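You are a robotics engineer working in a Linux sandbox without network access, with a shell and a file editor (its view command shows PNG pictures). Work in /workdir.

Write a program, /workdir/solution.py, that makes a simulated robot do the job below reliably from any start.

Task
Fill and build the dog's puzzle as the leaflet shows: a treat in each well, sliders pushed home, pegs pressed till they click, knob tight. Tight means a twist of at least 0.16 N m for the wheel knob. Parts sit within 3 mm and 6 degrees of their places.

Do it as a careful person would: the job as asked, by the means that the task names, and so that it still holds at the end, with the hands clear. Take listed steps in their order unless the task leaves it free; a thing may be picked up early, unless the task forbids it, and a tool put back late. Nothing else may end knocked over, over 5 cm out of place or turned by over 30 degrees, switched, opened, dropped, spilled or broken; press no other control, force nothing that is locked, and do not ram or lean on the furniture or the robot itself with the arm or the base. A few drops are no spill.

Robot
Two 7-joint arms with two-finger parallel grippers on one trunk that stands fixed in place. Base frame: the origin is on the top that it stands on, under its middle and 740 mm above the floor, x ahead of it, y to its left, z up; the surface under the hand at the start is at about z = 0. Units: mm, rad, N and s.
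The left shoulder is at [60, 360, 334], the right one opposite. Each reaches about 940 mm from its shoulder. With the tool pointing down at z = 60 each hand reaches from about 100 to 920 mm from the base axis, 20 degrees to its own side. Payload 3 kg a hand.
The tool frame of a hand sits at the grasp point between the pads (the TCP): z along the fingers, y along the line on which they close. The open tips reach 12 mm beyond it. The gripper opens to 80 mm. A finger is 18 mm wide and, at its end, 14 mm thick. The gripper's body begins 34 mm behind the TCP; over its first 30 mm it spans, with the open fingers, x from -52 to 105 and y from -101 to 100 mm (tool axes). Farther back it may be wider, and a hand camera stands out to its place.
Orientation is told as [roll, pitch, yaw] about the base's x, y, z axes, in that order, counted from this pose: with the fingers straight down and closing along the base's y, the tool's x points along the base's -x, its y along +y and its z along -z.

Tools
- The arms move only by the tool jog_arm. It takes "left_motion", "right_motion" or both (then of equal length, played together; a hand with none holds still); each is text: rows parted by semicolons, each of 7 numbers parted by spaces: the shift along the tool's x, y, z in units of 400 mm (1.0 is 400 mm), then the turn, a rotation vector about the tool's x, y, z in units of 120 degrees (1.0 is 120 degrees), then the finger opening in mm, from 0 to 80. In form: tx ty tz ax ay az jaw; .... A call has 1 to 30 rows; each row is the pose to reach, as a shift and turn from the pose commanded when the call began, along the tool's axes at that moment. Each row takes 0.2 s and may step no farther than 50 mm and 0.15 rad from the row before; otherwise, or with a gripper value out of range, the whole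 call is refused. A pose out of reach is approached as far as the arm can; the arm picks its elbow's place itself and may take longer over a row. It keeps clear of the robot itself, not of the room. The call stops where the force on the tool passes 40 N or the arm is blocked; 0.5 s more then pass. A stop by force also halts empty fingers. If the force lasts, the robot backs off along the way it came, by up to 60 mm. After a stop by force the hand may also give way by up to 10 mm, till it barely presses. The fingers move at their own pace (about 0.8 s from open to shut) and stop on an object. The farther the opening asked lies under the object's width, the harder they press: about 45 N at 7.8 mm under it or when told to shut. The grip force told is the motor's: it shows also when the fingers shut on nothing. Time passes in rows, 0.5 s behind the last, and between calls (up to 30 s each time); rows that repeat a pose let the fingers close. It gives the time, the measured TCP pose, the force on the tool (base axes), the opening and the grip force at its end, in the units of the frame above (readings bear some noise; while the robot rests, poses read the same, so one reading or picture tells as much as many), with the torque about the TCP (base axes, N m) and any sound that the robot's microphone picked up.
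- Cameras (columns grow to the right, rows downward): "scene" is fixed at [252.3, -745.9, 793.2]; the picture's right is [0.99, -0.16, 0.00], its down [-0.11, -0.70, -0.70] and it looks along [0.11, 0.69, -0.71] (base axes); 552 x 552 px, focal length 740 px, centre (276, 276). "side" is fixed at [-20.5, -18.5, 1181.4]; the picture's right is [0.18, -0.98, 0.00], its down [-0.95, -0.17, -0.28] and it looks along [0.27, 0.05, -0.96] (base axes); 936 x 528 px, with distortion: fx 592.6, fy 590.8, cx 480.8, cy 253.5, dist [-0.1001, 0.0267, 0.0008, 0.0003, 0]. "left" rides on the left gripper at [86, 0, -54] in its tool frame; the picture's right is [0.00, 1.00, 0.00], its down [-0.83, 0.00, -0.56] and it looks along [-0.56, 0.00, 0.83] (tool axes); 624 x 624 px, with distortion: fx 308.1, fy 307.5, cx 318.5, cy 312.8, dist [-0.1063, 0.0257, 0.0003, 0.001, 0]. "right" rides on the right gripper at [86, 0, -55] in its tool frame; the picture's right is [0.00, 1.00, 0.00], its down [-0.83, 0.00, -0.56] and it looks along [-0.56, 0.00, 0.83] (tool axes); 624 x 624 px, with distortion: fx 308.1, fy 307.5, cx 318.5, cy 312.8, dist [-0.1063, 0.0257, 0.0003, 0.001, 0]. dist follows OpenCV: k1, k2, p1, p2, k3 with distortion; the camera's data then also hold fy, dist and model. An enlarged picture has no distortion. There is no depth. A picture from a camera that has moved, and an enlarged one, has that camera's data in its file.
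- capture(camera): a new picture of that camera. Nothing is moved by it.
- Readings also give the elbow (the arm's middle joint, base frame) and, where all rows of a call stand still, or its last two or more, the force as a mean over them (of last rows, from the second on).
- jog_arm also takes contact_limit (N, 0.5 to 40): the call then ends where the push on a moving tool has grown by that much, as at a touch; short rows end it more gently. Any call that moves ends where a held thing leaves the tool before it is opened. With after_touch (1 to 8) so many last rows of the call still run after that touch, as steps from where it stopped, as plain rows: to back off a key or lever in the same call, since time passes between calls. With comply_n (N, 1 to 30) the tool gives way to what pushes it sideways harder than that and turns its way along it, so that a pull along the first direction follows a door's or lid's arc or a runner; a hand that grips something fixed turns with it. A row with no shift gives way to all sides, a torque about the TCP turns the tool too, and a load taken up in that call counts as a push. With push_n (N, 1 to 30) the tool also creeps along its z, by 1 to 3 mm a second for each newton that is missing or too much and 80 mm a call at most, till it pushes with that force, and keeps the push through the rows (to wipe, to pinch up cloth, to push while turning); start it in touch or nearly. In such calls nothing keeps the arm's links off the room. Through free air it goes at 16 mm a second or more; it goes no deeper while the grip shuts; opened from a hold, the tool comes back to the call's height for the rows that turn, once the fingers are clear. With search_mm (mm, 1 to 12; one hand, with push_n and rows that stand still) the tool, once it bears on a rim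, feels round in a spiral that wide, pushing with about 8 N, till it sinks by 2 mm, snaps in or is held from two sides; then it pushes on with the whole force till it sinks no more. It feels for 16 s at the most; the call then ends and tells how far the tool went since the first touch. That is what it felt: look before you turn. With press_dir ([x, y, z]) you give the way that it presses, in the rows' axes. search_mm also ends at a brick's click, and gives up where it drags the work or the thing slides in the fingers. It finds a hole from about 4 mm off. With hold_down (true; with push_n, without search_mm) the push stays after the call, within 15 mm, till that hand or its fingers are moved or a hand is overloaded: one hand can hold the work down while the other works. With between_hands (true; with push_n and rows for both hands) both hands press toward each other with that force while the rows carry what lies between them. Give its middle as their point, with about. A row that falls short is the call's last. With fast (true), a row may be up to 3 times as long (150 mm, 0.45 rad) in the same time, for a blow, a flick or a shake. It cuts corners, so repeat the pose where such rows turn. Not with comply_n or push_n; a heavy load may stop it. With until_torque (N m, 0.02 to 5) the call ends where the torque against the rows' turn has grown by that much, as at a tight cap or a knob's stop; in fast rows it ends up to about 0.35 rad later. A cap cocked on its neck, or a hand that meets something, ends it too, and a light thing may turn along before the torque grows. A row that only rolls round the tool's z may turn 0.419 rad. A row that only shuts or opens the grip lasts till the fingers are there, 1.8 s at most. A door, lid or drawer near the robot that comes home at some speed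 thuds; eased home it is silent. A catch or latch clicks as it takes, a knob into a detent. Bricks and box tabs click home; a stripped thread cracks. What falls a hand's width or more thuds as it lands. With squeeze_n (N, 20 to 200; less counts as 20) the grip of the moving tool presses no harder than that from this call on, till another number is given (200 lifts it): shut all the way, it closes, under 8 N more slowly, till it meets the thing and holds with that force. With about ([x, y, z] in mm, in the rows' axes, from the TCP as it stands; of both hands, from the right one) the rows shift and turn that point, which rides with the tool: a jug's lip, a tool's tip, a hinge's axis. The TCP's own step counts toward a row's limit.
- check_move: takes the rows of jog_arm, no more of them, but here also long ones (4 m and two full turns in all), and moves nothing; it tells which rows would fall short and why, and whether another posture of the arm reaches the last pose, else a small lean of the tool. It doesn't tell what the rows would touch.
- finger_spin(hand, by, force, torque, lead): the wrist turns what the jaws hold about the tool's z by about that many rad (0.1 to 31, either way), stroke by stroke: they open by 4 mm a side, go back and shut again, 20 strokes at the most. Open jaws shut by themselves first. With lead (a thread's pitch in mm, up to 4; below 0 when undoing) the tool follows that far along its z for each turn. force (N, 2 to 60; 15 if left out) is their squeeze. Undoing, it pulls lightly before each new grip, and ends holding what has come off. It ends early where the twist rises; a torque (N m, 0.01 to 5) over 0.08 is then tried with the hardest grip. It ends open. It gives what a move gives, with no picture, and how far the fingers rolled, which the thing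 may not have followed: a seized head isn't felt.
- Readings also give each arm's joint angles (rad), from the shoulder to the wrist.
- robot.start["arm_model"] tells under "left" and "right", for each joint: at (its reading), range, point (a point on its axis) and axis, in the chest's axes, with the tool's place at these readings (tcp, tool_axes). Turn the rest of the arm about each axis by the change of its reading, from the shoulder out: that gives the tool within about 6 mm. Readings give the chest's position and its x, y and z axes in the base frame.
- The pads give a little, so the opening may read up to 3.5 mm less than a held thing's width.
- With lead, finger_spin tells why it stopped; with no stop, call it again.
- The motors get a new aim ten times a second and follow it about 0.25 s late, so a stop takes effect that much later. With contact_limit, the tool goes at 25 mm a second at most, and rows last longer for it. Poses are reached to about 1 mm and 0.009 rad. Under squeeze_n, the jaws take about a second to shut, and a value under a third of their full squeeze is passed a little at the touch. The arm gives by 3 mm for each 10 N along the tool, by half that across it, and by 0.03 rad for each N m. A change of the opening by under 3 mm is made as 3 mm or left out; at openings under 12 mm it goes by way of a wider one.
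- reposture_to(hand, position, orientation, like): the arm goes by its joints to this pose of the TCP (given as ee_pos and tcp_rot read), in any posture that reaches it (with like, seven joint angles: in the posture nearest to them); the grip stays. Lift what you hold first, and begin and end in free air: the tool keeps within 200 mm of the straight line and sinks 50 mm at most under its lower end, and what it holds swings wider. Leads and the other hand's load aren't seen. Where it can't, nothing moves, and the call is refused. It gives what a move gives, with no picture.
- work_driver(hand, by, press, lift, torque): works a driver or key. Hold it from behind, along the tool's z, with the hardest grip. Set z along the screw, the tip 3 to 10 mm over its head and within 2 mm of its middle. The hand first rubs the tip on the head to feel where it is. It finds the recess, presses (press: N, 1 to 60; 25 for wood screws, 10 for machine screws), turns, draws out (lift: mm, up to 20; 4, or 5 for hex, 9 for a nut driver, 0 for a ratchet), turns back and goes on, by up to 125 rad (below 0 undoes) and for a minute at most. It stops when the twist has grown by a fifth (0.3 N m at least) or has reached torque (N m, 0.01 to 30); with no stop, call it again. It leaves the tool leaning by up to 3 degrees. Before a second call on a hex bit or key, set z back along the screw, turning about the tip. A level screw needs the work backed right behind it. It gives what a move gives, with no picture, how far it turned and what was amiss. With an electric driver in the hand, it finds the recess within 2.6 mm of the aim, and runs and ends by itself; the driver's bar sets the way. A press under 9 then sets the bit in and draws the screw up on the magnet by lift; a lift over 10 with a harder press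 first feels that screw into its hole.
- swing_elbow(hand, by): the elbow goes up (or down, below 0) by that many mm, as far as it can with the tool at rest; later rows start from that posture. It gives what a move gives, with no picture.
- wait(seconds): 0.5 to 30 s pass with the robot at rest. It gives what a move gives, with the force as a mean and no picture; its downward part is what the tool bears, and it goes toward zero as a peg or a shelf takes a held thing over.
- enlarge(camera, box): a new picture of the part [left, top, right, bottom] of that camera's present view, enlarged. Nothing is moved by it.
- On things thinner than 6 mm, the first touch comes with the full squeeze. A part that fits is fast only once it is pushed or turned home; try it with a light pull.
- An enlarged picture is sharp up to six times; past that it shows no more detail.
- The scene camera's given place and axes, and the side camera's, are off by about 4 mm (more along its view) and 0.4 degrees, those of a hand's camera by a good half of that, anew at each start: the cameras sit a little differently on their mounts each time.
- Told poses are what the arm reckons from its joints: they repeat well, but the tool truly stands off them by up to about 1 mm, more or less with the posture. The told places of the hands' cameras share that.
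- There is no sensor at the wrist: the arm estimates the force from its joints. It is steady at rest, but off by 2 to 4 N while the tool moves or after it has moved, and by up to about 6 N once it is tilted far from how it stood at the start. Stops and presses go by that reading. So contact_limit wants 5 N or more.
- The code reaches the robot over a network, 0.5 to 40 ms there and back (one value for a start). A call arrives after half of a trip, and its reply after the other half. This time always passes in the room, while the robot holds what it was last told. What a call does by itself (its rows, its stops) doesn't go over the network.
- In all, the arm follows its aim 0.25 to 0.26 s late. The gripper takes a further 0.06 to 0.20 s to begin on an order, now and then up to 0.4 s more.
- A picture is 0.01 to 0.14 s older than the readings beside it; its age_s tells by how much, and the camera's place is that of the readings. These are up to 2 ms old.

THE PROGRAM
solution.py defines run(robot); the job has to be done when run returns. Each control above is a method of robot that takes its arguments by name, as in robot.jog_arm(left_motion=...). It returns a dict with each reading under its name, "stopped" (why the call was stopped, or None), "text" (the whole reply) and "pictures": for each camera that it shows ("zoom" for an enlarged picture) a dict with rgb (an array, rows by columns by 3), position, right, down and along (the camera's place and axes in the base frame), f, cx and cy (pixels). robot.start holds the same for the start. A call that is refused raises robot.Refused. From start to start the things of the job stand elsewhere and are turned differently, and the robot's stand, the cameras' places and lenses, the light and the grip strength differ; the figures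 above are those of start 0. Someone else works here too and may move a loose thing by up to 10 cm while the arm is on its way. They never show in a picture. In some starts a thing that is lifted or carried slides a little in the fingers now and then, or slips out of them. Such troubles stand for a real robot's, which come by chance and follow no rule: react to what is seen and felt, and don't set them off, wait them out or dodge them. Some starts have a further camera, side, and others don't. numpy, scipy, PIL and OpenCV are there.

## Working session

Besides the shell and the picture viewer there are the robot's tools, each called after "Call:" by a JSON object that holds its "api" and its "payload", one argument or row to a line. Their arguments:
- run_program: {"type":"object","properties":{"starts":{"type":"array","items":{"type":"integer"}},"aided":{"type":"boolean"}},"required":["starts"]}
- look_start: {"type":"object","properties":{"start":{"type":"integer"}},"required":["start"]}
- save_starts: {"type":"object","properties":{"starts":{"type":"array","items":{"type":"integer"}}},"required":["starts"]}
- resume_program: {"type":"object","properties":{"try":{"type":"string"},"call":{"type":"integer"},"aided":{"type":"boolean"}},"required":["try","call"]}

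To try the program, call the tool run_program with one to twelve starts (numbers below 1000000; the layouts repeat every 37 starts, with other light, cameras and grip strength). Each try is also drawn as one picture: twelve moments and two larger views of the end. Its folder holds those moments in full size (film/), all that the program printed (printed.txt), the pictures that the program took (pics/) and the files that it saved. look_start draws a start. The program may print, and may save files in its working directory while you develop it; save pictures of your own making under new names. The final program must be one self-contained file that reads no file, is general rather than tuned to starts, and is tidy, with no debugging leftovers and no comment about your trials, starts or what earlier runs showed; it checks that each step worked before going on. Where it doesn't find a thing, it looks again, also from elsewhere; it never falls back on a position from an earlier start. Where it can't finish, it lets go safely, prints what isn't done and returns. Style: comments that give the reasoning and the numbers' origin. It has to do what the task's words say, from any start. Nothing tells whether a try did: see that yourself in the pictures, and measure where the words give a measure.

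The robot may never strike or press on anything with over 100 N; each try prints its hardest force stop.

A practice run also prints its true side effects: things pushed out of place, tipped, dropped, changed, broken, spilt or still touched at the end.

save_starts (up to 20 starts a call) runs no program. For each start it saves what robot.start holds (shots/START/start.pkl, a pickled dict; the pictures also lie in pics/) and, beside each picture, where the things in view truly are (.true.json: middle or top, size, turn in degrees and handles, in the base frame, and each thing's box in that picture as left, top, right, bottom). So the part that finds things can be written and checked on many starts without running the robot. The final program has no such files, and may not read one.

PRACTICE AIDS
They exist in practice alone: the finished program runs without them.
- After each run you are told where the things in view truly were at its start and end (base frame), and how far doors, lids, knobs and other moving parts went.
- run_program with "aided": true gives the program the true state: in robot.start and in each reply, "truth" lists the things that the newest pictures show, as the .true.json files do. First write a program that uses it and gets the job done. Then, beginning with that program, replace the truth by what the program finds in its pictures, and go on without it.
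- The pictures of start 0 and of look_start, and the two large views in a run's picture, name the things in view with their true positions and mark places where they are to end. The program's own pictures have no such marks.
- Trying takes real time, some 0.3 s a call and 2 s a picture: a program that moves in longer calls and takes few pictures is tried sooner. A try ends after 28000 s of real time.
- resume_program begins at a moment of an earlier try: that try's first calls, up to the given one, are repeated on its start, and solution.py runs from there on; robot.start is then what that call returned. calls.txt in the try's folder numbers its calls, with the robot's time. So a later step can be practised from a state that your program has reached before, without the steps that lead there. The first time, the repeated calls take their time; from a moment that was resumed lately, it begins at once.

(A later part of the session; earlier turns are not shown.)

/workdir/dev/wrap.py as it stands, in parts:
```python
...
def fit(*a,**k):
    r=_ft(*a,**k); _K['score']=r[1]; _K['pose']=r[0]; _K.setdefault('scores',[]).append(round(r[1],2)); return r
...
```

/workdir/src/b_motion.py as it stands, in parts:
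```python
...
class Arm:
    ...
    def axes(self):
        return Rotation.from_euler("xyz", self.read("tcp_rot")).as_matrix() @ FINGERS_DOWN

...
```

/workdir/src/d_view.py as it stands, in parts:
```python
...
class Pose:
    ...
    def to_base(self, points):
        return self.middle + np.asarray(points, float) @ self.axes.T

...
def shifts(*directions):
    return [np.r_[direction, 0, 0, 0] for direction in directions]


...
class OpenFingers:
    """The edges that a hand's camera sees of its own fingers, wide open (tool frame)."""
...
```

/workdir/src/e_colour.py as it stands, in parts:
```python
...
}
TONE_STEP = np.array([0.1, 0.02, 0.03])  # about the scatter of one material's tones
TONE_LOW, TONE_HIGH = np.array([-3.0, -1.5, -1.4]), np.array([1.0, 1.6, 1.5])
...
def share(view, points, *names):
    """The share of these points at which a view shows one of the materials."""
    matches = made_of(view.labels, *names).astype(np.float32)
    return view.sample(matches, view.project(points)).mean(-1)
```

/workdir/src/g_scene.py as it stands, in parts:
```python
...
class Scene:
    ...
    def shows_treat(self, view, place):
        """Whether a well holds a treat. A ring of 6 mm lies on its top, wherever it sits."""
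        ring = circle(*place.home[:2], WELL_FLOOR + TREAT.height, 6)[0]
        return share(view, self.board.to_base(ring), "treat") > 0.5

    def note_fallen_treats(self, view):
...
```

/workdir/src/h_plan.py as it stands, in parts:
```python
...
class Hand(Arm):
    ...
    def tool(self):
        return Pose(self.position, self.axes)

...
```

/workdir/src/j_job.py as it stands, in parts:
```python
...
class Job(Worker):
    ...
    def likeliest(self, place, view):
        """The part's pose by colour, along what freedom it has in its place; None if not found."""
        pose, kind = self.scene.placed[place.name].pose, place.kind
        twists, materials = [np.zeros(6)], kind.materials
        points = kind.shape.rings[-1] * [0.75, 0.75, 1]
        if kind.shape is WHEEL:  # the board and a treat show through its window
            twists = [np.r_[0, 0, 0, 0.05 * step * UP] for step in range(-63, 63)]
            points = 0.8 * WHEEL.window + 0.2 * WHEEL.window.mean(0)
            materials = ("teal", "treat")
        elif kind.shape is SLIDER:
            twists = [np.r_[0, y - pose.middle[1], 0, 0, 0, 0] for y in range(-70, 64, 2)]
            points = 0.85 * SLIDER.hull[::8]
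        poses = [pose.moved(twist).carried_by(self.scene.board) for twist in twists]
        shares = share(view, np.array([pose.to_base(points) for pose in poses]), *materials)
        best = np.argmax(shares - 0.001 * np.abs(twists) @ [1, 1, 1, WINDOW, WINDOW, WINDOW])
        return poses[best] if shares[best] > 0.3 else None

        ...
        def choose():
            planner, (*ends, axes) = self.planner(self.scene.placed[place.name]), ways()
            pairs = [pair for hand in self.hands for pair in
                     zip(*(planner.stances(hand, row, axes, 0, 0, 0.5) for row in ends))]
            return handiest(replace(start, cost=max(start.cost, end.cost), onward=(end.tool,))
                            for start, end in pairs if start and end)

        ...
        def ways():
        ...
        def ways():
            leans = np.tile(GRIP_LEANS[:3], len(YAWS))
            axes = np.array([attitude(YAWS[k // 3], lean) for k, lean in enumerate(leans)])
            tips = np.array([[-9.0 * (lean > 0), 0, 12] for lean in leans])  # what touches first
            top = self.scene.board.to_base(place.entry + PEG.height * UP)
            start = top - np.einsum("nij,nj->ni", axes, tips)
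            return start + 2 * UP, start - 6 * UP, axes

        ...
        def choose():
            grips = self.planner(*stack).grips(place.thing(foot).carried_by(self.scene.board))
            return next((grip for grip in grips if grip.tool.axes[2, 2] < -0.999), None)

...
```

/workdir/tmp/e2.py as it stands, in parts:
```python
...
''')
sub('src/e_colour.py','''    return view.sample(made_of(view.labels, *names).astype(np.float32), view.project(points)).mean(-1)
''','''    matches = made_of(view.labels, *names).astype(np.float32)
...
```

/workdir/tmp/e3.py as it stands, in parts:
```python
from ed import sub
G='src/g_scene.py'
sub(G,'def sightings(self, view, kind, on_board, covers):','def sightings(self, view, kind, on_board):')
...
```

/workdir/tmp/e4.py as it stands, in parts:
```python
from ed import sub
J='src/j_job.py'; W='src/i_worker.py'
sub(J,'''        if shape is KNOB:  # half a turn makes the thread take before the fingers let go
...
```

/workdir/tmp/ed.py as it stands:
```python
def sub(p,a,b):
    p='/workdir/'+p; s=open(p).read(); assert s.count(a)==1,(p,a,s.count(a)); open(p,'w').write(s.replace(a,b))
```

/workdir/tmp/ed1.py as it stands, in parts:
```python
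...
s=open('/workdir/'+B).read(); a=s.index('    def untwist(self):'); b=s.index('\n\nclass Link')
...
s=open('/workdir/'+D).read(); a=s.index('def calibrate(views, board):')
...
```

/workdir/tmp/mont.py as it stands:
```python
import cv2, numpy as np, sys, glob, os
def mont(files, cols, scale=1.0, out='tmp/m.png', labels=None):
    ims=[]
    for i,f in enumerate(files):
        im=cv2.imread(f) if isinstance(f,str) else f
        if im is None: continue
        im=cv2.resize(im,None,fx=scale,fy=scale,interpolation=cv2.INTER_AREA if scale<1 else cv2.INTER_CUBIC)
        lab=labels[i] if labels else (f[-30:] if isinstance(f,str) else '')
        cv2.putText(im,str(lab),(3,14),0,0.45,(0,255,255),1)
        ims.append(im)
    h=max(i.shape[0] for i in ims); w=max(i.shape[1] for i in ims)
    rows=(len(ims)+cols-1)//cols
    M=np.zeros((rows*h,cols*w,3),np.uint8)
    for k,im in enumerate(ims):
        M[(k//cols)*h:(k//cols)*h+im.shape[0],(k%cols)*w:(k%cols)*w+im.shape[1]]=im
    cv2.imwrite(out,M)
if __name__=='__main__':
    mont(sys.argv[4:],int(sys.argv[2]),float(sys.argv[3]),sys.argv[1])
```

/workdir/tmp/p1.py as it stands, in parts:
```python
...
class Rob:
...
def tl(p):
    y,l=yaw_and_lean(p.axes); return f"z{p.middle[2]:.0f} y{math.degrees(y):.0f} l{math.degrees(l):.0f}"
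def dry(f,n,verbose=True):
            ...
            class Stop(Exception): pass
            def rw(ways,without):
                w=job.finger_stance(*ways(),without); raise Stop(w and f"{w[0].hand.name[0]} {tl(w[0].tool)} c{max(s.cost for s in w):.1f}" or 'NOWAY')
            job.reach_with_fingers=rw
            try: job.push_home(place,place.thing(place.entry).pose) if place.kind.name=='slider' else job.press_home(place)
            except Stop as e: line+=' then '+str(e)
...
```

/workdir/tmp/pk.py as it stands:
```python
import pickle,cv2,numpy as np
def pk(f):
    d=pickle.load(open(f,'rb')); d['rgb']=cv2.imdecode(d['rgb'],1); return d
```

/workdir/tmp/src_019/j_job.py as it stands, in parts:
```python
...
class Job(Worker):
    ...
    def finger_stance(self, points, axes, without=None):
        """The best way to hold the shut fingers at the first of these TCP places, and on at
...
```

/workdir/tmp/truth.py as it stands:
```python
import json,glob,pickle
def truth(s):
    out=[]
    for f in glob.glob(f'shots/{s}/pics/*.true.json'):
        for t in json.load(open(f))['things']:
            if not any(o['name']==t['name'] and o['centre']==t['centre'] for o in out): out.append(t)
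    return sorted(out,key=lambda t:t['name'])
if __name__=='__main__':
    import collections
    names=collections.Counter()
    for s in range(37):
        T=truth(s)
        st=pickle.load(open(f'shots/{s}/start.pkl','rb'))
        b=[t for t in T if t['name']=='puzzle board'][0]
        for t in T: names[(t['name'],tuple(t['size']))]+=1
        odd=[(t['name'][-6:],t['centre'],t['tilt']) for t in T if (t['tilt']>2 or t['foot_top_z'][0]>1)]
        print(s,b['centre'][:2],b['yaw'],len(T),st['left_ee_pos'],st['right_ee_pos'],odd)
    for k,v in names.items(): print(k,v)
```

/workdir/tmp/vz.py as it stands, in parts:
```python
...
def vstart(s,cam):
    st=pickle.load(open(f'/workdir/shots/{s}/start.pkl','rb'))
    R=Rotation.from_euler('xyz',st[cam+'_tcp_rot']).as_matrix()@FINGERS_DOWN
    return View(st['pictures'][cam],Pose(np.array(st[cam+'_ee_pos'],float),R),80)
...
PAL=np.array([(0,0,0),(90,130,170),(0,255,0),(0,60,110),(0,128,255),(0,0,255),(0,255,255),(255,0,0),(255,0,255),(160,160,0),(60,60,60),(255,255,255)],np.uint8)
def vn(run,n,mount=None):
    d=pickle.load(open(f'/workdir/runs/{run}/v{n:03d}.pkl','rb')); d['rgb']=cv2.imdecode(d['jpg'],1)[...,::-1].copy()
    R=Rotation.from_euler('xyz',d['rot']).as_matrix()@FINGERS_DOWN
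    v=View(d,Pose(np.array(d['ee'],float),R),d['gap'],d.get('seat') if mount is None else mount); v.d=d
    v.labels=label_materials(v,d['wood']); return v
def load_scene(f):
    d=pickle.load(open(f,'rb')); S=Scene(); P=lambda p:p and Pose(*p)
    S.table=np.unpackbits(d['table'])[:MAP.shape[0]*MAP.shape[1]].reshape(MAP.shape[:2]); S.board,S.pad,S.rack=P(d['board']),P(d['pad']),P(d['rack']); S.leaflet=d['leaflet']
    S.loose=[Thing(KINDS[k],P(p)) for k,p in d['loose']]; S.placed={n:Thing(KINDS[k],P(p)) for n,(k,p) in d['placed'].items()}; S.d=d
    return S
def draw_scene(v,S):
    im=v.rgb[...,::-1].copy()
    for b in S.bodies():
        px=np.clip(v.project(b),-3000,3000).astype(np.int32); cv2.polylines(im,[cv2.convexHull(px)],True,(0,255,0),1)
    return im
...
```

```bash
cd /workdir/tmp && cat > e5.py <<'EOF'
from ed import sub
sub('src/g_scene.py','''        return share(view, self.board.to_base(ring), "treat") > 0.5
''','''        return share(view, self.board.to_base(ring), *SHADED_TREAT) > 0.5
''')
sub('src/e_colour.py','''TONE_STEP =''','''SHADED_TREAT = ("treat", "rack", "orange")  # what a treat passes for down in a well
TONE_STEP =''')
sub('src/j_job.py','materials = ("teal", "treat")','materials = ("teal", *SHADED_TREAT)')
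sub('tmp/p1.py','''            def rw(ways,without):
                w=job.finger_stance(*ways(),without); raise Stop(w and f"{w[0].hand.name[0]} {tl(w[0].tool)} c{max(s.cost for s in w):.1f}" or 'NOWAY')
            job.reach_with_fingers=rw
''','''            def rw(choose,look,jaw):
                w=choose(); raise Stop(w and f"{w.hand.name[0]} {tl(w.tool)} c{w.cost:.1f}" or 'NOWAY')
            job.home_in=rw
''')
EOF
python3 e5.py; cd ..; dev/build.sh dev/wrap.py; ls runs/*/scene.pkl; cd tmp; time python3 p1.py v 019_start0 019_start17
```

```text
runs/017_start0/scene.pkl
runs/017_start20/scene.pkl
runs/018_start0/scene.pkl
runs/018_start17/scene.pkl
runs/018_start20/scene.pkl
runs/018_start9/scene.pkl
runs/019_start0/scene.pkl
runs/019_start17/scene.pkl
runs/019_start2/scene.pkl
runs/019_start9/scene.pkl
== 019_start0 16s 1 stops
treat 1 [574.  74.   8.] t0 [2.3 r z17 y-0 l-0 c0.2 > z47 y-0 l-0 c2.1] 2.2s
treat 2 [480. 381.   8.] t0 [2.3 l z17 y-0 l-0 c0.2 > z47 y-75 l-0 c2.1] 1.8s
treat 3 [217. 102.   8.] t0 [2.3 r z17 y75 l-0 c0.2 > z47 y45 l-0 c2.1] 1.5s
treat 4 [238.  54.   8.] t0 [3.6 l z20 y-90 l15 c0.5 > z56 y-0 l15 c3.1] 1.6s
treat 5 [568. 266.   8.] t0 [5.1 l z22 y-150 l30 c1.9 > z57 y-0 l30 c3.2] 1.2s
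treat 6 [141. 261.   8.] t0 [4.7 l z20 y-45 l50 c1.9 > z47 y-120 l50 c2.8] 1.0s
treat 7 [186. 342.   7.] t0 [4.9 l z22 y-0 l50 c2.3 > z47 y-90 l50 c2.5] 0.6s
treat 8 [372. 201.  11.] t90 [9.1 r z17 y87 l-0 c0.9 > z17 y180 l0 c0.0 STOP [192.  24.] lying] [6.7 l z22 y-0 l42 c1.8 > z47 y90 l-48 c4.7] 1.5s
wheel [481. 263.  11.] t0 [0.4 r z20 y30 l-0 c0.2 > z51 y26 l-0 c0.2] 0.6s
collar [576. 532.   4.] t0 [0.8 l z14 y15 l-0 c0.2 > z68 y-0 l-0 c0.6] 0.4s
knob [598. 398.  10.] t0 [0.4 l z17 y-15 l-0 c0.2 > z87 y-0 l-0 c0.2] 0.3s
first slider [541. -66.  13.] t0 [0.2 r z22 y11 l-0 c0.2 > z53 y90 l-0 c0.0] then r z57 y0 l-0 c0.0 0.3s
second slider [ 383. -192.   14.] t0 [0.2 l z22 y-102 l-0 c0.2 > z53 y-90 l-0 c0.0] then l z57 y-90 l-0 c0.0 0.1s
first peg [ 355. -257.    9.] t90 [3.0 l z16 y-46 l-28 c1.2 > z56 y75 l62 c1.7] then r z71 y30 l-0 c0.0 0.2s
second peg [205. -84.   9.] t90 [4.8 l z16 y-137 l42 c2.2 > z57 y105 l-48 c2.4] then l z71 y-60 l-0 c0.0 1.2s
red cone [ 560. -330.   20.] t0 [0.2 r z36 y-30 l-0 c0.2 > z60 y-0 l-0 c0.0] 0.4s
yellow cone [ 543. -204.   20.] t0 [0.2 l z36 y-60 l-0 c0.2 > z60 y-120 l-0 c0.0] 0.4s
blue cone [ 301. -317.   20.] t0 [0.2 l z36 y-75 l-0 c0.2 > z60 y-120 l-0 c0.0] 0.3s
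== 019_start17 15s 0 stops
treat 1 [539. 336.   8.] t0 [2.4 l z17 y-0 l-0 c0.2 > z47 y-75 l-0 c2.2] 1.9s
treat 2 [352.  50.   8.] t0 [2.3 l z17 y-30 l-0 c0.2 > z47 y15 l-0 c2.1] 1.6s
treat 3 [357. 431.   8.] t0 [3.2 l z19 y15 l15 c0.8 > z46 y150 l15 c2.2] 1.3s
treat 4 [317. 365.   8.] t0 [3.9 r z20 y-0 l15 c0.8 > z56 y-0 l15 c3.1] 1.5s
treat 5 [204. 369.   8.] t0 [6.2 l z20 y45 l50 c2.0 > z57 y30 l50 c4.1] 1.2s
treat 6 [397. 165.  12.] t38 [4.4 l z24 y-67 l-0 c1.9 > z47 y-0 l38 c2.6] 0.9s
treat 7 [410. 152.  12.] t42 [2.9 l z24 y-73 l-0 c0.2 > z47 y-0 l42 c2.6] 0.4s
treat 8 [231.  99.  11.] t89 [5.7 l z16 y-94 l50 c1.1 > z47 y-135 l-39 c4.5] 1.2s
wheel [472.  40.  11.] t0 [0.4 l z20 y-30 l-0 c0.2 > z51 y-111 l-0 c0.2] 0.6s
collar [414. 133.   4.] t0 [0.8 l z14 y-15 l-0 c0.2 > z67 y-0 l-0 c0.6] 0.6s
knob [471. 373.  10.] t0 [0.4 l z17 y15 l-0 c0.2 > z87 y-0 l-0 c0.2] 0.3s
first slider [ 545. -195.   13.] t0 [0.2 l z22 y-29 l-0 c0.2 > z53 y-1 l-0 c0.0] then l z57 y-1 l-0 c0.0 0.2s
second slider [ 501. -179.   13.] t0 [0.2 l z22 y-29 l-0 c0.2 > z53 y-1 l-0 c0.0] then l z60 y-1 l42 c1.3 0.1s
first peg [ 365. -348.    9.] t90 [2.4 r z16 y156 l-28 c1.1 > z56 y-0 l62 c1.1] then l z71 y-45 l-0 c0.0 0.2s
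second peg [ 448. -376.    9.] t90 [5.1 r z18 y127 l42 c2.4 > z57 y-90 l-48 c2.5] then l z73 y15 l15 c0.5 1.2s
red cone [ 652. -408.   20.] t0 [0.5 r z36 y-0 l-0 c0.2 > z60 y60 l-0 c0.3] 0.4s
yellow cone [ 562. -355.   20.] t0 [0.8 r z38 y-0 l15 c0.4 > z62 y30 l15 c0.3] 0.5s
blue cone [ 318. -408.   20.] t0 [0.9 l z38 y-120 l-15 c0.5 > z62 y-30 l-15 c0.3] 0.5s
real	0m20.411s
user	0m30.629s
sys	0m0.100s
```

```bash
cd /workdir/tmp; cat > k9.py <<'EOF'
from vz import *
sc=[];wd=[]
for s in list(range(37))+[37,74,111]:
    for h in('left','right'):
        v=vstart(s,h); v.free[:]=1
        sc.append(fit([v],OpenFingers(),v.tool,shifts(*2.5*v.tool.axes.T),(7,3,1.5))[1])
print(np.sort(sc).round(2))
EOF
python3 k9.py
```

```text
[0.79 0.79 0.8  0.82 0.83 0.83 0.84 0.84 0.85 0.85 0.85 0.86 0.86 0.87
 0.87 0.88 0.88 0.88 0.88 0.88 0.88 0.88 0.88 0.88 0.88 0.88 0.89 0.89
 0.89 0.89 0.89 0.89 0.89 0.89 0.9  0.9  0.9  0.9  0.9  0.9  0.9  0.91
 0.91 0.91 0.91 0.91 0.91 0.91 0.91 0.91 0.92 0.92 0.92 0.92 0.92 0.92
 0.93 0.93 0.93 0.93 0.93 0.93 0.93 0.93 0.94 0.94 0.94 0.94 0.94 0.94
 0.95 0.95 0.95 0.95 0.95 0.96 0.96 0.96 0.96 0.97]
```

Call:
{"api": "run_program", "payload": {
  "starts": [0,17,24,32],
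  "aided": true
}}

```text
start 0: the program ran to its end; ended at 232 s after 225 calls; force stops 0; side effects: none; picture: runs/023_start0/film.png
truly, at the start (base frame, mm): puzzle board middle [388.0, 20.0, 37.0], turned -90.0 degrees; round dog treat middle [565.0, 263.0, 8.0], turned 44.0 degrees; round dog treat middle [369.0, 200.0, 11.0], turned -3.0 degrees; round dog treat middle [570.0, 72.0, 8.0], turned 163.0 degrees; round dog treat middle [138.0, 262.0, 8.0], turned -97.0 degrees; round dog treat middle [184.0, 343.0, 8.0], turned -36.0 degrees; round dog treat middle [479.0, 378.0, 8.0], turned -174.0 degrees; round dog treat middle [214.0, 102.0, 8.0], turned 12.0 degrees; round dog treat middle [234.0, 54.0, 8.0], turned 79.0 degrees; window wheel middle [479.0, 261.0, 11.0], turned -86.0 degrees; wheel collar middle [575.0, 531.0, 5.0], turned -65.0 degrees; puzzle slider middle [537.0, -69.0, 14.0], turned -169.0 degrees; puzzle slider middle [378.0, -194.0, 14.0], turned 78.0 degrees; red cone middle [555.0, -332.0, 21.0], turned 95.0 degrees; yellow cone middle [538.0, -207.0, 21.0], turned 9.0 degrees; blue cone middle [296.0, -319.0, 21.0], turned 71.0 degrees
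truly, at the end (base frame, mm): puzzle board middle [388.0, 20.0, 37.0], turned -90.0 degrees; round dog treat middle [565.0, 263.0, 8.0], turned 44.0 degrees; round dog treat middle [369.0, 200.0, 11.0], turned -3.0 degrees; round dog treat middle [570.0, 72.0, 8.0], turned 163.0 degrees; round dog treat middle [138.0, 262.0, 8.0], turned -97.0 degrees; round dog treat middle [184.0, 343.0, 8.0], turned -36.0 degrees; round dog treat middle [479.0, 378.0, 8.0], turned -174.0 degrees; round dog treat middle [215.0, -12.0, 8.0], turned 14.0 degrees; round dog treat middle [229.0, 40.0, 8.0], turned 64.0 degrees; window wheel middle [479.0, 261.0, 11.0], turned -86.0 degrees; wheel collar middle [575.0, 531.0, 5.0], turned -65.0 degrees; puzzle slider middle [537.0, -69.0, 14.0], turned -169.0 degrees; puzzle slider middle [378.0, -194.0, 14.0], turned 78.0 degrees; red cone middle [555.0, -332.0, 21.0], turned 95.0 degrees; yellow cone middle [538.0, -207.0, 21.0], turned 9.0 degrees; blue cone middle [296.0, -319.0, 21.0], turned 71.0 degrees
treat 1: the treat can't be turned the right way
treat 1: the treat can't be turned the right way
treat 1: no hand gets a close view
treat 1: no hand gets a close view
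treat 1: no hand gets a close view
treat 1: no hand gets a close view
treat 1: no hand gets a close view
treat 1: no hand gets a close view
treat 1: no hand gets a close view
treat 1: no hand gets a close view
treat 1: no hand gets a close view
treat 1: no hand gets a close view
Not done: treat 1, treat 2, treat 3, treat 4, treat 5, treat 6, treat 7, treat 8, wheel, collar, knob, first slider, second slider, first peg, second peg, red cone, yellow cone, blue cone
 t 232.3

start 17: the program ran to its end; ended at 816 s after 711 calls; force stops 0; side effects: none; picture: runs/023_start17/film.png
truly, at the start (base frame, mm): puzzle board middle [274.0, -168.0, 37.0], turned -176.0 degrees; round dog treat middle [202.0, 368.0, 8.0], turned -2.0 degrees; round dog treat middle [316.0, 363.0, 8.0], turned -34.0 degrees; round dog treat middle [538.0, 334.0, 8.0], turned 88.0 degrees; round dog treat middle [351.0, 49.0, 8.0], turned 118.0 degrees; round dog treat middle [356.0, 430.0, 8.0], turned 153.0 degrees; round dog treat middle [179.0, 300.0, 16.0], turned -162.0 degrees; round dog treat middle [395.0, 163.0, 11.0], turned 21.0 degrees; round dog treat middle [220.0, 94.0, 11.0], turned -179.0 degrees; window wheel middle [467.0, 56.0, 11.0], turned -95.0 degrees; wheel collar middle [401.0, 145.0, 5.0], turned -117.0 degrees; puzzle slider middle [284.0, -344.0, 14.0], turned -104.0 degrees; puzzle slider middle [512.0, -157.0, 14.0], turned 156.0 degrees; red cone middle [652.0, -383.0, 21.0], turned 137.0 degrees; yellow cone middle [543.0, -328.0, 21.0], turned -6.0 degrees; blue cone middle [321.0, -410.0, 21.0], turned 156.0 degrees
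truly, at the end (base frame, mm): puzzle board middle [273.0, -167.0, 37.0], turned -176.0 degrees; round dog treat middle [160.0, -237.0, 16.0], turned 41.0 degrees; round dog treat middle [278.0, -238.0, 16.0], turned 28.0 degrees; round dog treat middle [301.0, -190.0, 16.0], turned 132.0 degrees; round dog treat middle [248.0, -194.0, 16.0], turned 94.0 degrees; round dog treat middle [394.0, -219.0, 16.0], turned -51.0 degrees; round dog treat middle [218.0, -106.0, 16.0], turned 132.0 degrees; window wheel middle [276.0, -207.0, 42.0], turned -176.0 degrees; wheel collar middle [276.0, -207.0, 58.0], turned -147.0 degrees; puzzle slider middle [159.0, -239.0, 45.0], turned -176.0 degrees; puzzle slider middle [395.0, -221.0, 45.0], turned -175.0 degrees; red cone middle [322.0, -99.0, 45.0], turned 178.0 degrees; yellow cone middle [268.0, -103.0, 45.0], turned -36.0 degrees; blue cone middle [214.0, -107.0, 45.0], turned -144.0 degrees; wheel knob middle [276.0, -207.0, 72.0], turned -177.0 degrees; stop peg middle [155.0, -168.0, 35.0], turned 102.0 degrees
treat 4: the treat is no longer where it was seen
treat 4: the treat is no longer where it was seen
treat 5: the treat can't be put there as it is held
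treat 5: the treat can't be put there as it is held
treat 8: the fingers met something on their way down to the treat
wheel: the wheel slipped out of the fingers
The puzzle is filled and built.
 t 816.0

start 24: the program ran to its end; ended at 671 s after 583 calls; force stops 0; side effects: none; picture: runs/023_start24/film.png
truly, at the start (base frame, mm): puzzle board middle [248.0, -25.0, 37.0], turned -3.0 degrees; round dog treat middle [230.0, 147.0, 8.0], turned 30.0 degrees; round dog treat middle [367.0, 385.0, 11.0], turned 20.0 degrees; round dog treat middle [540.0, 254.0, 8.0], turned 89.0 degrees; round dog treat middle [236.0, 282.0, 16.0], turned -107.0 degrees; round dog treat middle [567.0, 113.0, 8.0], turned 177.0 degrees; round dog treat middle [310.0, 439.0, 11.0], turned -27.0 degrees; round dog treat middle [579.0, 242.0, 8.0], turned -93.0 degrees; round dog treat middle [437.0, -53.0, 8.0], turned 97.0 degrees; window wheel middle [441.0, 254.0, 11.0], turned -98.0 degrees; wheel collar middle [449.0, 423.0, 5.0], turned -115.0 degrees; puzzle slider middle [280.0, -321.0, 14.0], turned -137.0 degrees; puzzle slider middle [434.0, -444.0, 14.0], turned 178.0 degrees; red cone middle [387.0, -286.0, 21.0], turned 73.0 degrees; yellow cone middle [335.0, -493.0, 21.0], turned 29.0 degrees; blue cone middle [392.0, -193.0, 21.0], turned 19.0 degrees
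truly, at the end (base frame, mm): puzzle board middle [248.0, -24.0, 37.0], turned -3.0 degrees; round dog treat middle [251.0, 48.0, 16.0], turned 15.0 degrees; round dog treat middle [367.0, 33.0, 16.0], turned -15.0 degrees; round dog treat middle [137.0, 46.0, 16.0], turned 163.0 degrees; round dog treat middle [299.0, -91.0, 16.0], turned -123.0 degrees; round dog treat middle [222.0, 1.0, 16.0], turned -169.0 degrees; round dog treat middle [244.0, -87.0, 16.0], turned -147.0 degrees; round dog treat middle [190.0, -85.0, 16.0], turned -94.0 degrees; round dog treat middle [275.0, -1.0, 16.0], turned 79.0 degrees; window wheel middle [249.0, 17.0, 42.0], turned -3.0 degrees; wheel collar middle [249.0, 17.0, 58.0], turned 171.0 degrees; puzzle slider middle [133.0, 45.0, 45.0], turned 177.0 degrees; puzzle slider middle [369.0, 33.0, 45.0], turned 177.0 degrees; red cone middle [190.0, -85.0, 45.0], turned 50.0 degrees; yellow cone middle [245.0, -87.0, 45.0], turned 104.0 degrees; blue cone middle [298.0, -91.0, 45.0], turned 20.0 degrees
first peg: the peg is no longer where it was seen
red cone: the red cone is no longer where it was seen
The puzzle is filled and built.
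 t 670.5

start 32: the program ran to its end; ended at 674 s after 575 calls; force stops 0; side effects: none; picture: runs/023_start32/film.png
truly, at the start (base frame, mm): puzzle board middle [246.0, -2.0, 37.0], turned -6.0 degrees; round dog treat middle [390.0, 434.0, 8.0], turned 179.0 degrees; round dog treat middle [650.0, 285.0, 8.0], turned 127.0 degrees; round dog treat middle [239.0, 455.0, 8.0], turned -136.0 degrees; round dog treat middle [483.0, 111.0, 8.0], turned -170.0 degrees; round dog treat middle [504.0, 456.0, 8.0], turned 14.0 degrees; round dog treat middle [305.0, 455.0, 8.0], turned -35.0 degrees; round dog treat middle [302.0, 220.0, 16.0], turned -50.0 degrees; round dog treat middle [481.0, 9.0, 8.0], turned 120.0 degrees; window wheel middle [466.0, 207.0, 11.0], turned -94.0 degrees; wheel collar middle [591.0, 288.0, 5.0], turned -88.0 degrees; puzzle slider middle [305.0, -211.0, 14.0], turned -54.0 degrees; puzzle slider middle [494.0, -172.0, 14.0], turned -123.0 degrees; red cone middle [187.0, -321.0, 21.0], turned 84.0 degrees; yellow cone middle [309.0, -297.0, 21.0], turned -41.0 degrees; blue cone middle [258.0, -427.0, 21.0], turned -52.0 degrees
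truly, at the end (base frame, mm): puzzle board middle [245.0, 3.0, 37.0], turned -6.0 degrees; round dog treat middle [134.0, 76.0, 16.0], turned -104.0 degrees; round dog treat middle [238.0, -61.0, 16.0], turned 111.0 degrees; round dog treat middle [290.0, -68.0, 16.0], turned 29.0 degrees; round dog treat middle [221.0, 29.0, 16.0], turned 161.0 degrees; round dog treat middle [186.0, -55.0, 16.0], turned -77.0 degrees; round dog treat middle [370.0, 50.0, 16.0], turned -1.0 degrees; round dog treat middle [254.0, 73.0, 16.0], turned -50.0 degrees; round dog treat middle [274.0, 25.0, 16.0], turned 104.0 degrees; window wheel middle [250.0, 43.0, 42.0], turned -6.0 degrees; wheel collar middle [249.0, 43.0, 58.0], turned -136.0 degrees; puzzle slider middle [369.0, 53.0, 45.0], turned -6.0 degrees; puzzle slider middle [134.0, 77.0, 45.0], turned -6.0 degrees; red cone middle [185.0, -55.0, 45.0], turned 44.0 degrees; yellow cone middle [238.0, -61.0, 45.0], turned -21.0 degrees; blue cone middle [293.0, -66.0, 45.0], turned -68.0 degrees
red cone: the red cone slipped out of the fingers
The puzzle is filled and built.
 t 673.8
```

```bash
cd /workdir; cut -c1-260 runs/023_start0/log.txt | sed -n 1,110p
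```

```text
[   5.0] seat [83.1, 2.3, -53.9] 0.84
[   9.9] seat [86.6, -1.2, -51.6] 0.91
[  12.5]    board [1, 2, 3] [389.9, 20.9] 90.21 score 0.37 moved [-0.1, -0.1] [([388.0, 20.0, 37.0], -90.0, 0)]
[  12.5]    board [1, 2, 3] [389.2, 19.5] -89.93 score 0.62 moved [-0.8, -1.5] [([388.0, 20.0, 37.0], -90.0, 0)]
[  12.5]    locate v4 wheel [783.0, 180.0, 11.0] -> None 0.2s
[  12.5]    locate v5 wheel [633.0, 144.0, 11.0] -> None 0.2s
[  12.5]    locate v6 wheel [762.0, -93.0, 11.0] -> None 0.3s
[  12.5]    locate v7 slider [534.0, -66.0, 13.5] -> [538.5, -66.8, 13.5] yaw 10.9 tilt 0 dir 0 0.66 0.92 [([537.0, -69.0, 14.0], -169.0, 0)] 0.3s
[  12.5]    locate v8 slider [378.0, -189.0, 13.5] -> [380.6, -191.6, 13.5] yaw 77.6 tilt 0 dir 0 0.67 0.96 [([378.0, -194.0, 14.0], 78.0, 0)] 0.2s
[  12.5]    locate v9 red cone [552.0, -324.0, 20.5] -> [556.4, -329.6, 20.5] yaw 0.0 tilt 0 dir 0 0.7 0.96 [([555.0, -332.0, 21.0], 95.0, 0)] 0.2s
[  12.5]    locate v10 yellow cone [534.0, -201.0, 20.5] -> [540.2, -204.4, 20.5] yaw 0.0 tilt 0 dir 0 0.66 0.96 [([538.0, -207.0, 21.0], 9.0, 0)] 0.4s
[  12.5]    locate v11 blue cone [297.0, -312.0, 20.5] -> [298.7, -316.7, 20.5] yaw 0.0 tilt 0 dir 0 0.71 0.8 [([296.0, -319.0, 21.0], 71.0, 0)] 0.3s
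[  12.5]    locate v12 knob [600.0, 399.0, 9.5] -> [597.2, 396.6, 9.5] yaw 0.0 tilt 0 dir 0 0.77 0.92 [] 0.3s
[  12.5]    locate v13 treat [213.0, 102.0, 7.5] -> [215.5, 102.7, 7.5] yaw 0.0 tilt 0 dir 0 0.79 0.95 [([214.0, 102.0, 8.0], 12.0, 0)] 0.2s
[  12.5]    locate v14 treat [234.0, 54.0, 7.5] -> [235.9, 54.6, 7.5] yaw 0.0 tilt 0 dir 0 0.83 0.9 [([234.0, 54.0, 8.0], 79.0, 0)] 0.2s
[  12.5]    locate v15 treat [138.0, 264.0, 7.5] -> [139.7, 261.9, 7.5] yaw 0.0 tilt 0 dir 0 0.79 0.87 [([138.0, 262.0, 8.0], -97.0, 0)] 0.4s
[  12.5]    locate v16 treat [183.0, 345.0, 7.5] -> [184.9, 343.6, 7.5] yaw 0.0 tilt 0 dir 0 0.78 0.86 [([184.0, 343.0, 8.0], -36.0, 0)] 0.4s
[  12.5]    locate v17 peg [201.0, -87.0, 16.0] -> [203.3, -83.3, 9.0] yaw -47.4 tilt 90 dir -137 0.79 0.89 [] 0.3s
[  12.5]    locate v18 peg [345.0, -249.0, 16.0] -> [352.5, -256.9, 9.0] yaw -136.6 tilt 90 dir 133 0.83 0.84 [] 0.3s
[  12.5]    locate v19 collar [669.0, -57.0, 4.5] -> None 0.0s
[  12.5]    locate v20 collar [783.0, 183.0, 4.5] -> None 0.2s
[  25.2]    locate v22 wheel [657.0, -75.0, 11.0] -> None 0.2s
[  25.2]    locate v23 wheel [804.0, 54.0, 11.0] -> None 0.2s
[  25.2]    locate v24 wheel [696.0, 147.1, 11.0] -> None 0.4s
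[  25.2]    locate v25 treat [570.0, 72.0, 7.5] -> [570.5, 73.1, 7.5] yaw 0.0 tilt 0 dir 0 0.79 0.95 [([570.0, 72.0, 8.0], 163.0, 0)] 0.2s
[  25.2]    locate v26 collar [663.0, 81.0, 4.5] -> None 0.3s
[  25.2]    locate v27 collar [651.0, -21.0, 4.5] -> None 0.0s
[  29.3]    locate v29 treat [482.9, -225.7, 27.5] -> None 0.4s
[  29.3]    locate v30 treat [477.0, -291.0, 7.5] -> None 0.5s
[  29.3]    locate v31 treat [482.9, -262.9, 27.5] -> None 0.5s
[  29.3]    locate v32 treat [468.6, -231.5, 27.5] -> None 0.6s
[  29.3]    locate v33 treat [480.0, -202.9, 27.5] -> None 0.5s
[  37.0]    locate v35 wheel [480.0, 261.1, 11.0] -> [479.9, 259.8, 11.0] yaw -85.3 tilt 0 dir 0 0.52 0.97 [([479.0, 261.0, 11.0], -86.0, 0)] 0.2s
[  37.0]    locate v36 treat [564.0, 261.1, 7.5] -> [565.7, 261.0, 7.5] yaw 0.0 tilt 0 dir 0 0.8 0.95 [([565.0, 263.0, 8.0], 44.0, 0)] 0.1s
[  37.0]    locate v37 treat [477.0, 375.1, 7.5] -> [479.1, 376.3, 7.5] yaw 0.0 tilt 0 dir 0 0.81 0.95 [([479.0, 378.0, 8.0], -174.0, 0)] 0.1s
[  37.0]    locate v38 treat [714.0, 198.1, 7.5] -> None 0.5s
[  37.0]    locate v39 collar [573.0, 528.0, 4.5] -> [575.3, 529.5, 4.5] yaw 0.0 tilt 0 dir 0 0.75 0.77 [([575.0, 531.0, 5.0], -65.0, 0)] 0.2s
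[  40.7]    locate v41 treat [740.9, 120.1, 7.5] -> None 0.4s
[  40.7] missing {'treat': 1}
[  40.7] ==== treat 1 attempt 0 call 51
[  40.7]   plan treat [215.5, 102.7, 7.5] yaw 0.0 tilt 0 dir 0 -> None 1.4s
[  49.0]   approach right [215.5, 102.7, 15.0] yaw 30 lean -0 hover 75.0 cost 0.7 ok q [0.8, 0.4, 0.4, 2.4, -0.3, 0.4, 1.0]
[  49.0]    locate v43 treat [215.5, 102.7, 7.5] -> [213.0, 102.8, 7.5] yaw 0.0 tilt 0 dir 0 0.87 0.96 [([214.0, 102.0, 8.0], 12.0, 0)] 0.1s
[  49.0]   plan treat [213.0, 102.8, 7.5] yaw 0.0 tilt 0 dir 0 -> None 1.3s
[  52.8]   approach right [213.0, 102.8, 15.0] yaw -15 lean -0 hover 75.0 cost 0.21 ok q [1.0, 0.3, 0.2, 2.4, -0.2, 0.4, 1.7]
[  52.8]    locate v45 treat [213.0, 102.8, 7.5] -> [213.9, 101.9, 7.5] yaw 0.0 tilt 0 dir 0 0.87 0.97 [([214.0, 102.0, 8.0], 12.0, 0)] 0.1s
[  52.8]   plan treat [213.9, 101.9, 7.5] yaw 0.0 tilt 0 dir 0 -> None 1.3s
[  57.1]   lower right err [-0.4, 0.7, 0.7] F [0.1, -1.4, -0.5]
[  59.5]   grip treat gap 20.0 load [-0.7, -0.0, 8.0] RESCUE
[  59.5]   set_down
[  60.7]   approach right [215.3, -11.8, 16.0] yaw -15 lean -0 hover 76.0 cost 0.15 ok q [0.9, 0.1, 0.3, 2.8, -0.1, 0.2, 1.5]
[  60.7]    load v47 [-2.2, -0.1, 9.1] change [-1.5, -0.1, 1.1] [0.0, -1.3, 0.0] score [0.78, 0.78, 0.83] base [218.2, -11.5, 67.5] yaw -0.4 tilt 1 dir 173 [([216.0, -11.0, 68.0], 12.0, 0)]
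[  63.2]   lower right err [-0.3, 0.4, 0.1] F [-1.0, -2.3, -1.0]
[  65.3]    locate v49 treat [215.6, -11.7, 7.5] -> [214.2, -11.4, 7.5] yaw 0.0 tilt 0 dir 0 0.88 0.96 [([214.0, -11.0, 8.0], 13.0, 0)] 0.1s
[  65.3]   plan treat [214.2, -11.4, 7.5] yaw 0.0 tilt 0 dir 0 -> None 1.5s
[  68.6]   approach right [214.2, -11.4, 15.0] yaw -15 lean -0 hover 75.0 cost 0.16 ok q [0.9, 0.1, 0.3, 2.8, -0.2, 0.2, 1.5]
[  68.6]    locate v51 treat [214.2, -11.4, 7.5] -> [214.0, -11.6, 7.5] yaw 0.0 tilt 0 dir 0 0.87 0.96 [([214.0, -11.0, 8.0], 13.0, 0)] 0.2s
[  68.6]   plan treat [214.0, -11.6, 7.5] yaw 0.0 tilt 0 dir 0 -> None 1.5s
[  73.5]   lower right err [0.5, 0.4, 0.2] F [-0.3, -0.1, -0.7]
[  76.0]   grip treat gap 20.0 load [0.3, -0.0, 7.7] RESCUE
[  76.0]   set_down
[  76.9]   approach right [216.3, -12.1, 15.7] yaw -15 lean -0 hover 75.7 cost 0.15 ok q [0.8, 0.1, 0.3, 2.8, -0.2, 0.2, 1.5]
[  76.9]    load v53 [-1.3, 0.0, 8.5] change [-1.7, 0.0, 0.8] [-0.0, -1.0, -0.0] score [0.8, 0.8, 0.85] base [217.8, -12.6, 67.5] yaw 0.1 tilt 1 dir 179 [([216.0, -12.0, 69.0], 13.0, 0)]
[  79.4]   lower right err [-0.2, -0.4, 0.1] F [-1.3, 0.4, 0.7]
[  81.8]    locate v55 treat [215.8, -12.5, 7.5] -> [214.5, -12.2, 7.5] yaw 0.0 tilt 0 dir 0 0.86 0.96 [([215.0, -12.0, 8.0], 13.0, 0)] 0.1s
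[  81.8]   plan treat [214.5, -12.2, 7.5] yaw 0.0 tilt 0 dir 0 -> None 1.4s
[  85.1]   approach right [214.5, -12.2, 15.0] yaw -15 lean -0 hover 75.0 cost 0.17 ok q [0.8, 0.1, 0.3, 2.8, -0.2, 0.2, 1.5]
[  85.1]    locate v57 treat [214.5, -12.2, 7.5] -> [214.6, -11.7, 7.5] yaw 0.0 tilt 0 dir 0 0.88 0.96 [([215.0, -12.0, 8.0], 13.0, 0)] 0.2s
[  85.1]   plan treat [214.6, -11.7, 7.5] yaw 0.0 tilt 0 dir 0 -> None 1.6s
[  89.9]   lower right err [0.0, 0.2, -0.6] F [0.0, -1.4, -1.2]
[  92.4]   grip treat gap 20.0 load [-0.1, -0.0, 7.0] RESCUE
[  92.4]   set_down
[  93.4]   approach right [215.9, -12.0, 15.0] yaw -15 lean -0 hover 75.0 cost 0.15 ok q [0.7, 0.1, 0.4, 2.8, -0.2, 0.2, 1.6]
[  93.4]    load v59 [-1.4, 0.1, 7.8] change [-1.4, 0.1, 0.8] [-0.0, -1.2, 0.0] score [0.78, 0.74, 0.82] base [217.1, -11.4, 67.6] yaw -0.0 tilt 1 dir 165 [([216.0, -11.0, 68.0], 13.0, 0)]
[  95.9]   lower right err [0.5, -0.5, 0.4] F [-0.6, 0.1, -0.9]
[  97.8]    locate v61 treat [216.5, -12.5, 7.5] -> [214.9, -11.4, 7.5] yaw 0.0 tilt 0 dir 0 0.88 0.96 [([215.0, -12.0, 8.0], 13.0, 0)] 0.2s
[  97.8]   plan treat [214.9, -11.4, 7.5] yaw 0.0 tilt 0 dir 0 -> None 2.3s
[ 102.2]   approach right [214.9, -11.4, 15.0] yaw -15 lean -0 hover 75.0 cost 0.16 ok q [0.7, 0.1, 0.4, 2.8, -0.2, 0.2, 1.6]
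[ 102.2]    locate v63 treat [214.9, -11.4, 7.5] -> [214.9, -11.6, 7.5] yaw 0.0 tilt 0 dir 0 0.87 0.96 [([215.0, -12.0, 8.0], 13.0, 0)] 0.2s
[ 102.2]   plan treat [214.9, -11.6, 7.5] yaw 0.0 tilt 0 dir 0 -> None 2.1s
[ 107.7]   lower right err [-0.5, 0.4, 0.0] F [-0.9, 0.7, 0.6]
[ 109.9]   grip treat gap 20.3 load [-0.2, -0.0, 7.5] RESCUE
[ 109.9]   set_down
[ 110.9]   approach right [215.8, -11.9, 15.5] yaw -15 lean -0 hover 75.5 cost 0.15 ok q [0.7, 0.1, 0.4, 2.8, -0.2, 0.2, 1.6]
[ 110.9]    load v65 [-1.9, -0.0, 8.3] change [-1.7, -0.0, 0.8] [0.0, -1.1, -0.0] score [0.82, 0.84, 0.87] base [216.6, -12.5, 67.1] yaw 0.1 tilt 1 dir 165 [([215.0, -12.0, 68.0], 14.0, 0)]
[ 113.5]   lower right err [0.5, -0.4, 0.2] F [-0.3, -1.0, -0.1]
[ 115.9]    locate v67 treat [216.5, -12.4, 7.5] -> [215.2, -11.9, 7.5] yaw 0.0 tilt 0 dir 0 0.87 0.96 [([215.0, -12.0, 8.0], 14.0, 0)] 0.3s
treat 1: the treat can't be turned the right way
[ 117.6] ==== treat 1 attempt 1 call 120
[ 117.6]   search treat False
[ 119.4]    board [69] [389.1, 21.0] -89.99 score 0.79 moved [-0.1, 1.5] [([388.0, 20.0, 37.0], -90.0, 0)]
[ 119.4]    locate v71 treat [459.8, -177.4, 27.5] -> None 0.4s
[ 119.4]    locate v72 treat [457.1, -193.9, 27.5] -> [469.5, -204.0, 12.2] yaw -89.9 tilt 118 dir 180 0.7 0.74 [([570.0, 72.0, 8.0], 163.0, 0)] 0.6s
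[ 119.4]   plan treat [235.9, 54.6, 7.5] yaw 0.0 tilt 0 dir 0 -> None 1.4s
[ 125.2]   approach right [235.9, 54.6, 15.8] yaw -0 lean -0 hover 75.75 cost 0.34 ok q [0.8, 0.3, 0.3, 2.5, -0.3, 0.3, 1.4]
[ 125.2]    locate v74 treat [235.9, 54.6, 7.5] -> [234.1, 53.9, 7.5] yaw 0.0 tilt 0 dir 0 0.86 0.96 [([234.0, 54.0, 8.0], 79.0, 0)] 0.2s
[ 125.2]   plan treat [234.1, 53.9, 7.5] yaw 0.0 tilt 0 dir 0 -> None 1.6s
[ 129.8]   lower right err [-0.2, 0.4, -0.3] F [-2.3, 0.7, -0.7]
[ 132.3]   grip treat gap 20.2 load [-0.4, -0.0, 8.0] RESCUE
[ 132.3]   set_down
[ 133.3]   approach right [227.7, 39.1, 16.0] yaw -15 lean -0 hover 76.0 cost 0.2 ok q [0.8, 0.2, 0.3, 2.6, -0.2, 0.3, 1.6]
[ 133.3]    load v76 [-0.2, 0.1, 8.2] change [0.2, 0.1, 0.2] [0.0, 0.0, 0.0] score [0.84, 0.84, 0.84] base [227.3, 39.6, 68.3] yaw -14.8 tilt 0 dir -150 [([227.0, 40.0, 68.0], 64.0, 0)]
[ 135.8]   lower right err [0.2, -0.2, -0.3] F [-0.9, -1.0, -0.4]
[ 137.7]    locate v78 treat [228.2, 38.7, 7.5] -> [228.4, 38.6, 7.5] yaw 0.0 tilt 0 dir 0 0.87 0.96 [([228.0, 39.0, 8.0], 64.0, 0)] 0.2s
[ 137.7]   plan treat [228.4, 38.6, 7.5] yaw 0.0 tilt 0 dir 0 -> None 2.3s
[ 141.9]   approach right [228.4, 38.6, 15.0] yaw -15 lean -0 hover 75.0 cost 0.22 ok q [0.8, 0.2, 0.3, 2.6, -0.2, 0.3, 1.6]
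[ 141.9]    locate v80 treat [228.4, 38.6, 7.5] -> [228.1, 38.8, 7.5] yaw 0.0 tilt 0 dir 0 0.86 0.96 [([228.0, 39.0, 8.0], 64.0, 0)] 0.2s
[ 141.9]   plan treat [228.1, 38.8, 7.5] yaw 0.0 tilt 0 dir 0 -> None 2.4s
[ 147.7]   lower right err [-0.4, 0.2, 0.2] F [-0.8, 1.4, -1.6]
[ 150.1]   grip treat gap 20.2 load [-0.5, -0.0, 7.8] RESCUE
```

```bash
cd /workdir/tmp; sed -n 58,80p vz.py; cat > k10.py <<'EOF'
from vz import *
run='023_start0'; S=load_scene(f'/workdir/runs/{run}/scene.pkl')
print(S.leaflet[0].round(),S.pad,S.rack)
mont([draw_scene(vn(run,n),S) for n in(1,2,3)]+[PAL[vn(run,n).labels] for n in (1,2,3)],3,0.8,'o.png')
EOF
python3 k10.py
```

```text
def draw_scene(v,S):
    im=v.rgb[...,::-1].copy()
    for b in S.bodies():
        px=np.clip(v.project(b),-3000,3000).astype(np.int32); cv2.polylines(im,[cv2.convexHull(px)],True,(0,255,0),1)
    return im
def top(S,views,c=None,half=None,k=1.0,extra=()):
    x0,x1,y0,y1=(-90,850,-750,850) if c is None else (c[0]-half,c[0]+half,c[1]-half,c[1]+half)
    G=np.stack(np.broadcast_arrays(np.arange(x1,x0,-1/k)[:,None],np.arange(y1,y0,-1/k),5.0),-1)
    im=np.zeros(G.shape[:2]+(3,),np.uint8); best=np.full(G.shape[:2],1e9)
    for v in views:
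        px=v.project(G).astype(np.float32); ok=cv2.remap(v.free,px,None,cv2.INTER_NEAREST)>0; a=G-v.camera.middle; d=np.hypot(a[...,0],a[...,1])/-a[...,2]
        ok&=(d<best)&(d<2); im[ok]=cv2.remap(v.rgb,px,None,cv2.INTER_LINEAR)[ok][:,::-1]; best[ok]=d[ok]
    f=lambda b:(np.c_[y1-b[:,1],x1-b[:,0]]*k).astype(np.int32)
    for b in S.bodies():
        if not any(b is l for l in S.leaflet[1:]): cv2.polylines(im,[cv2.convexHull(f(b))],True,(0,255,0),1)
    for b in extra:
        for p in f(b): cv2.circle(im,tuple(map(int,p)),1,(0,0,255),-1)
    return im
def wides(run,maxn=60,zmin=300):
    out=[]
    for n in range(1,maxn):
        f=f'/workdir/runs/{run}/v{n:03d}.pkl'
        if os.path.exists(f):
[[271.  11.   0.]
 [271.  11.  14.]
 [248. 450.   0.]
 [248. 450.  14.]
 [468.  21.   0.]
 [468.  21.  14.]
 [445. 461.   0.]
 [445. 461.  14.]] None Pose(middle=array([ 479.12798953, -228.17863409,   10.        ]), axes=array([[ 0.0208216 , -0.99978321,  0.        ],
       [ 0.99978321,  0.0208216 ,  0.        ],
       [ 0.        ,  0.        ,  1.        ]]))
```

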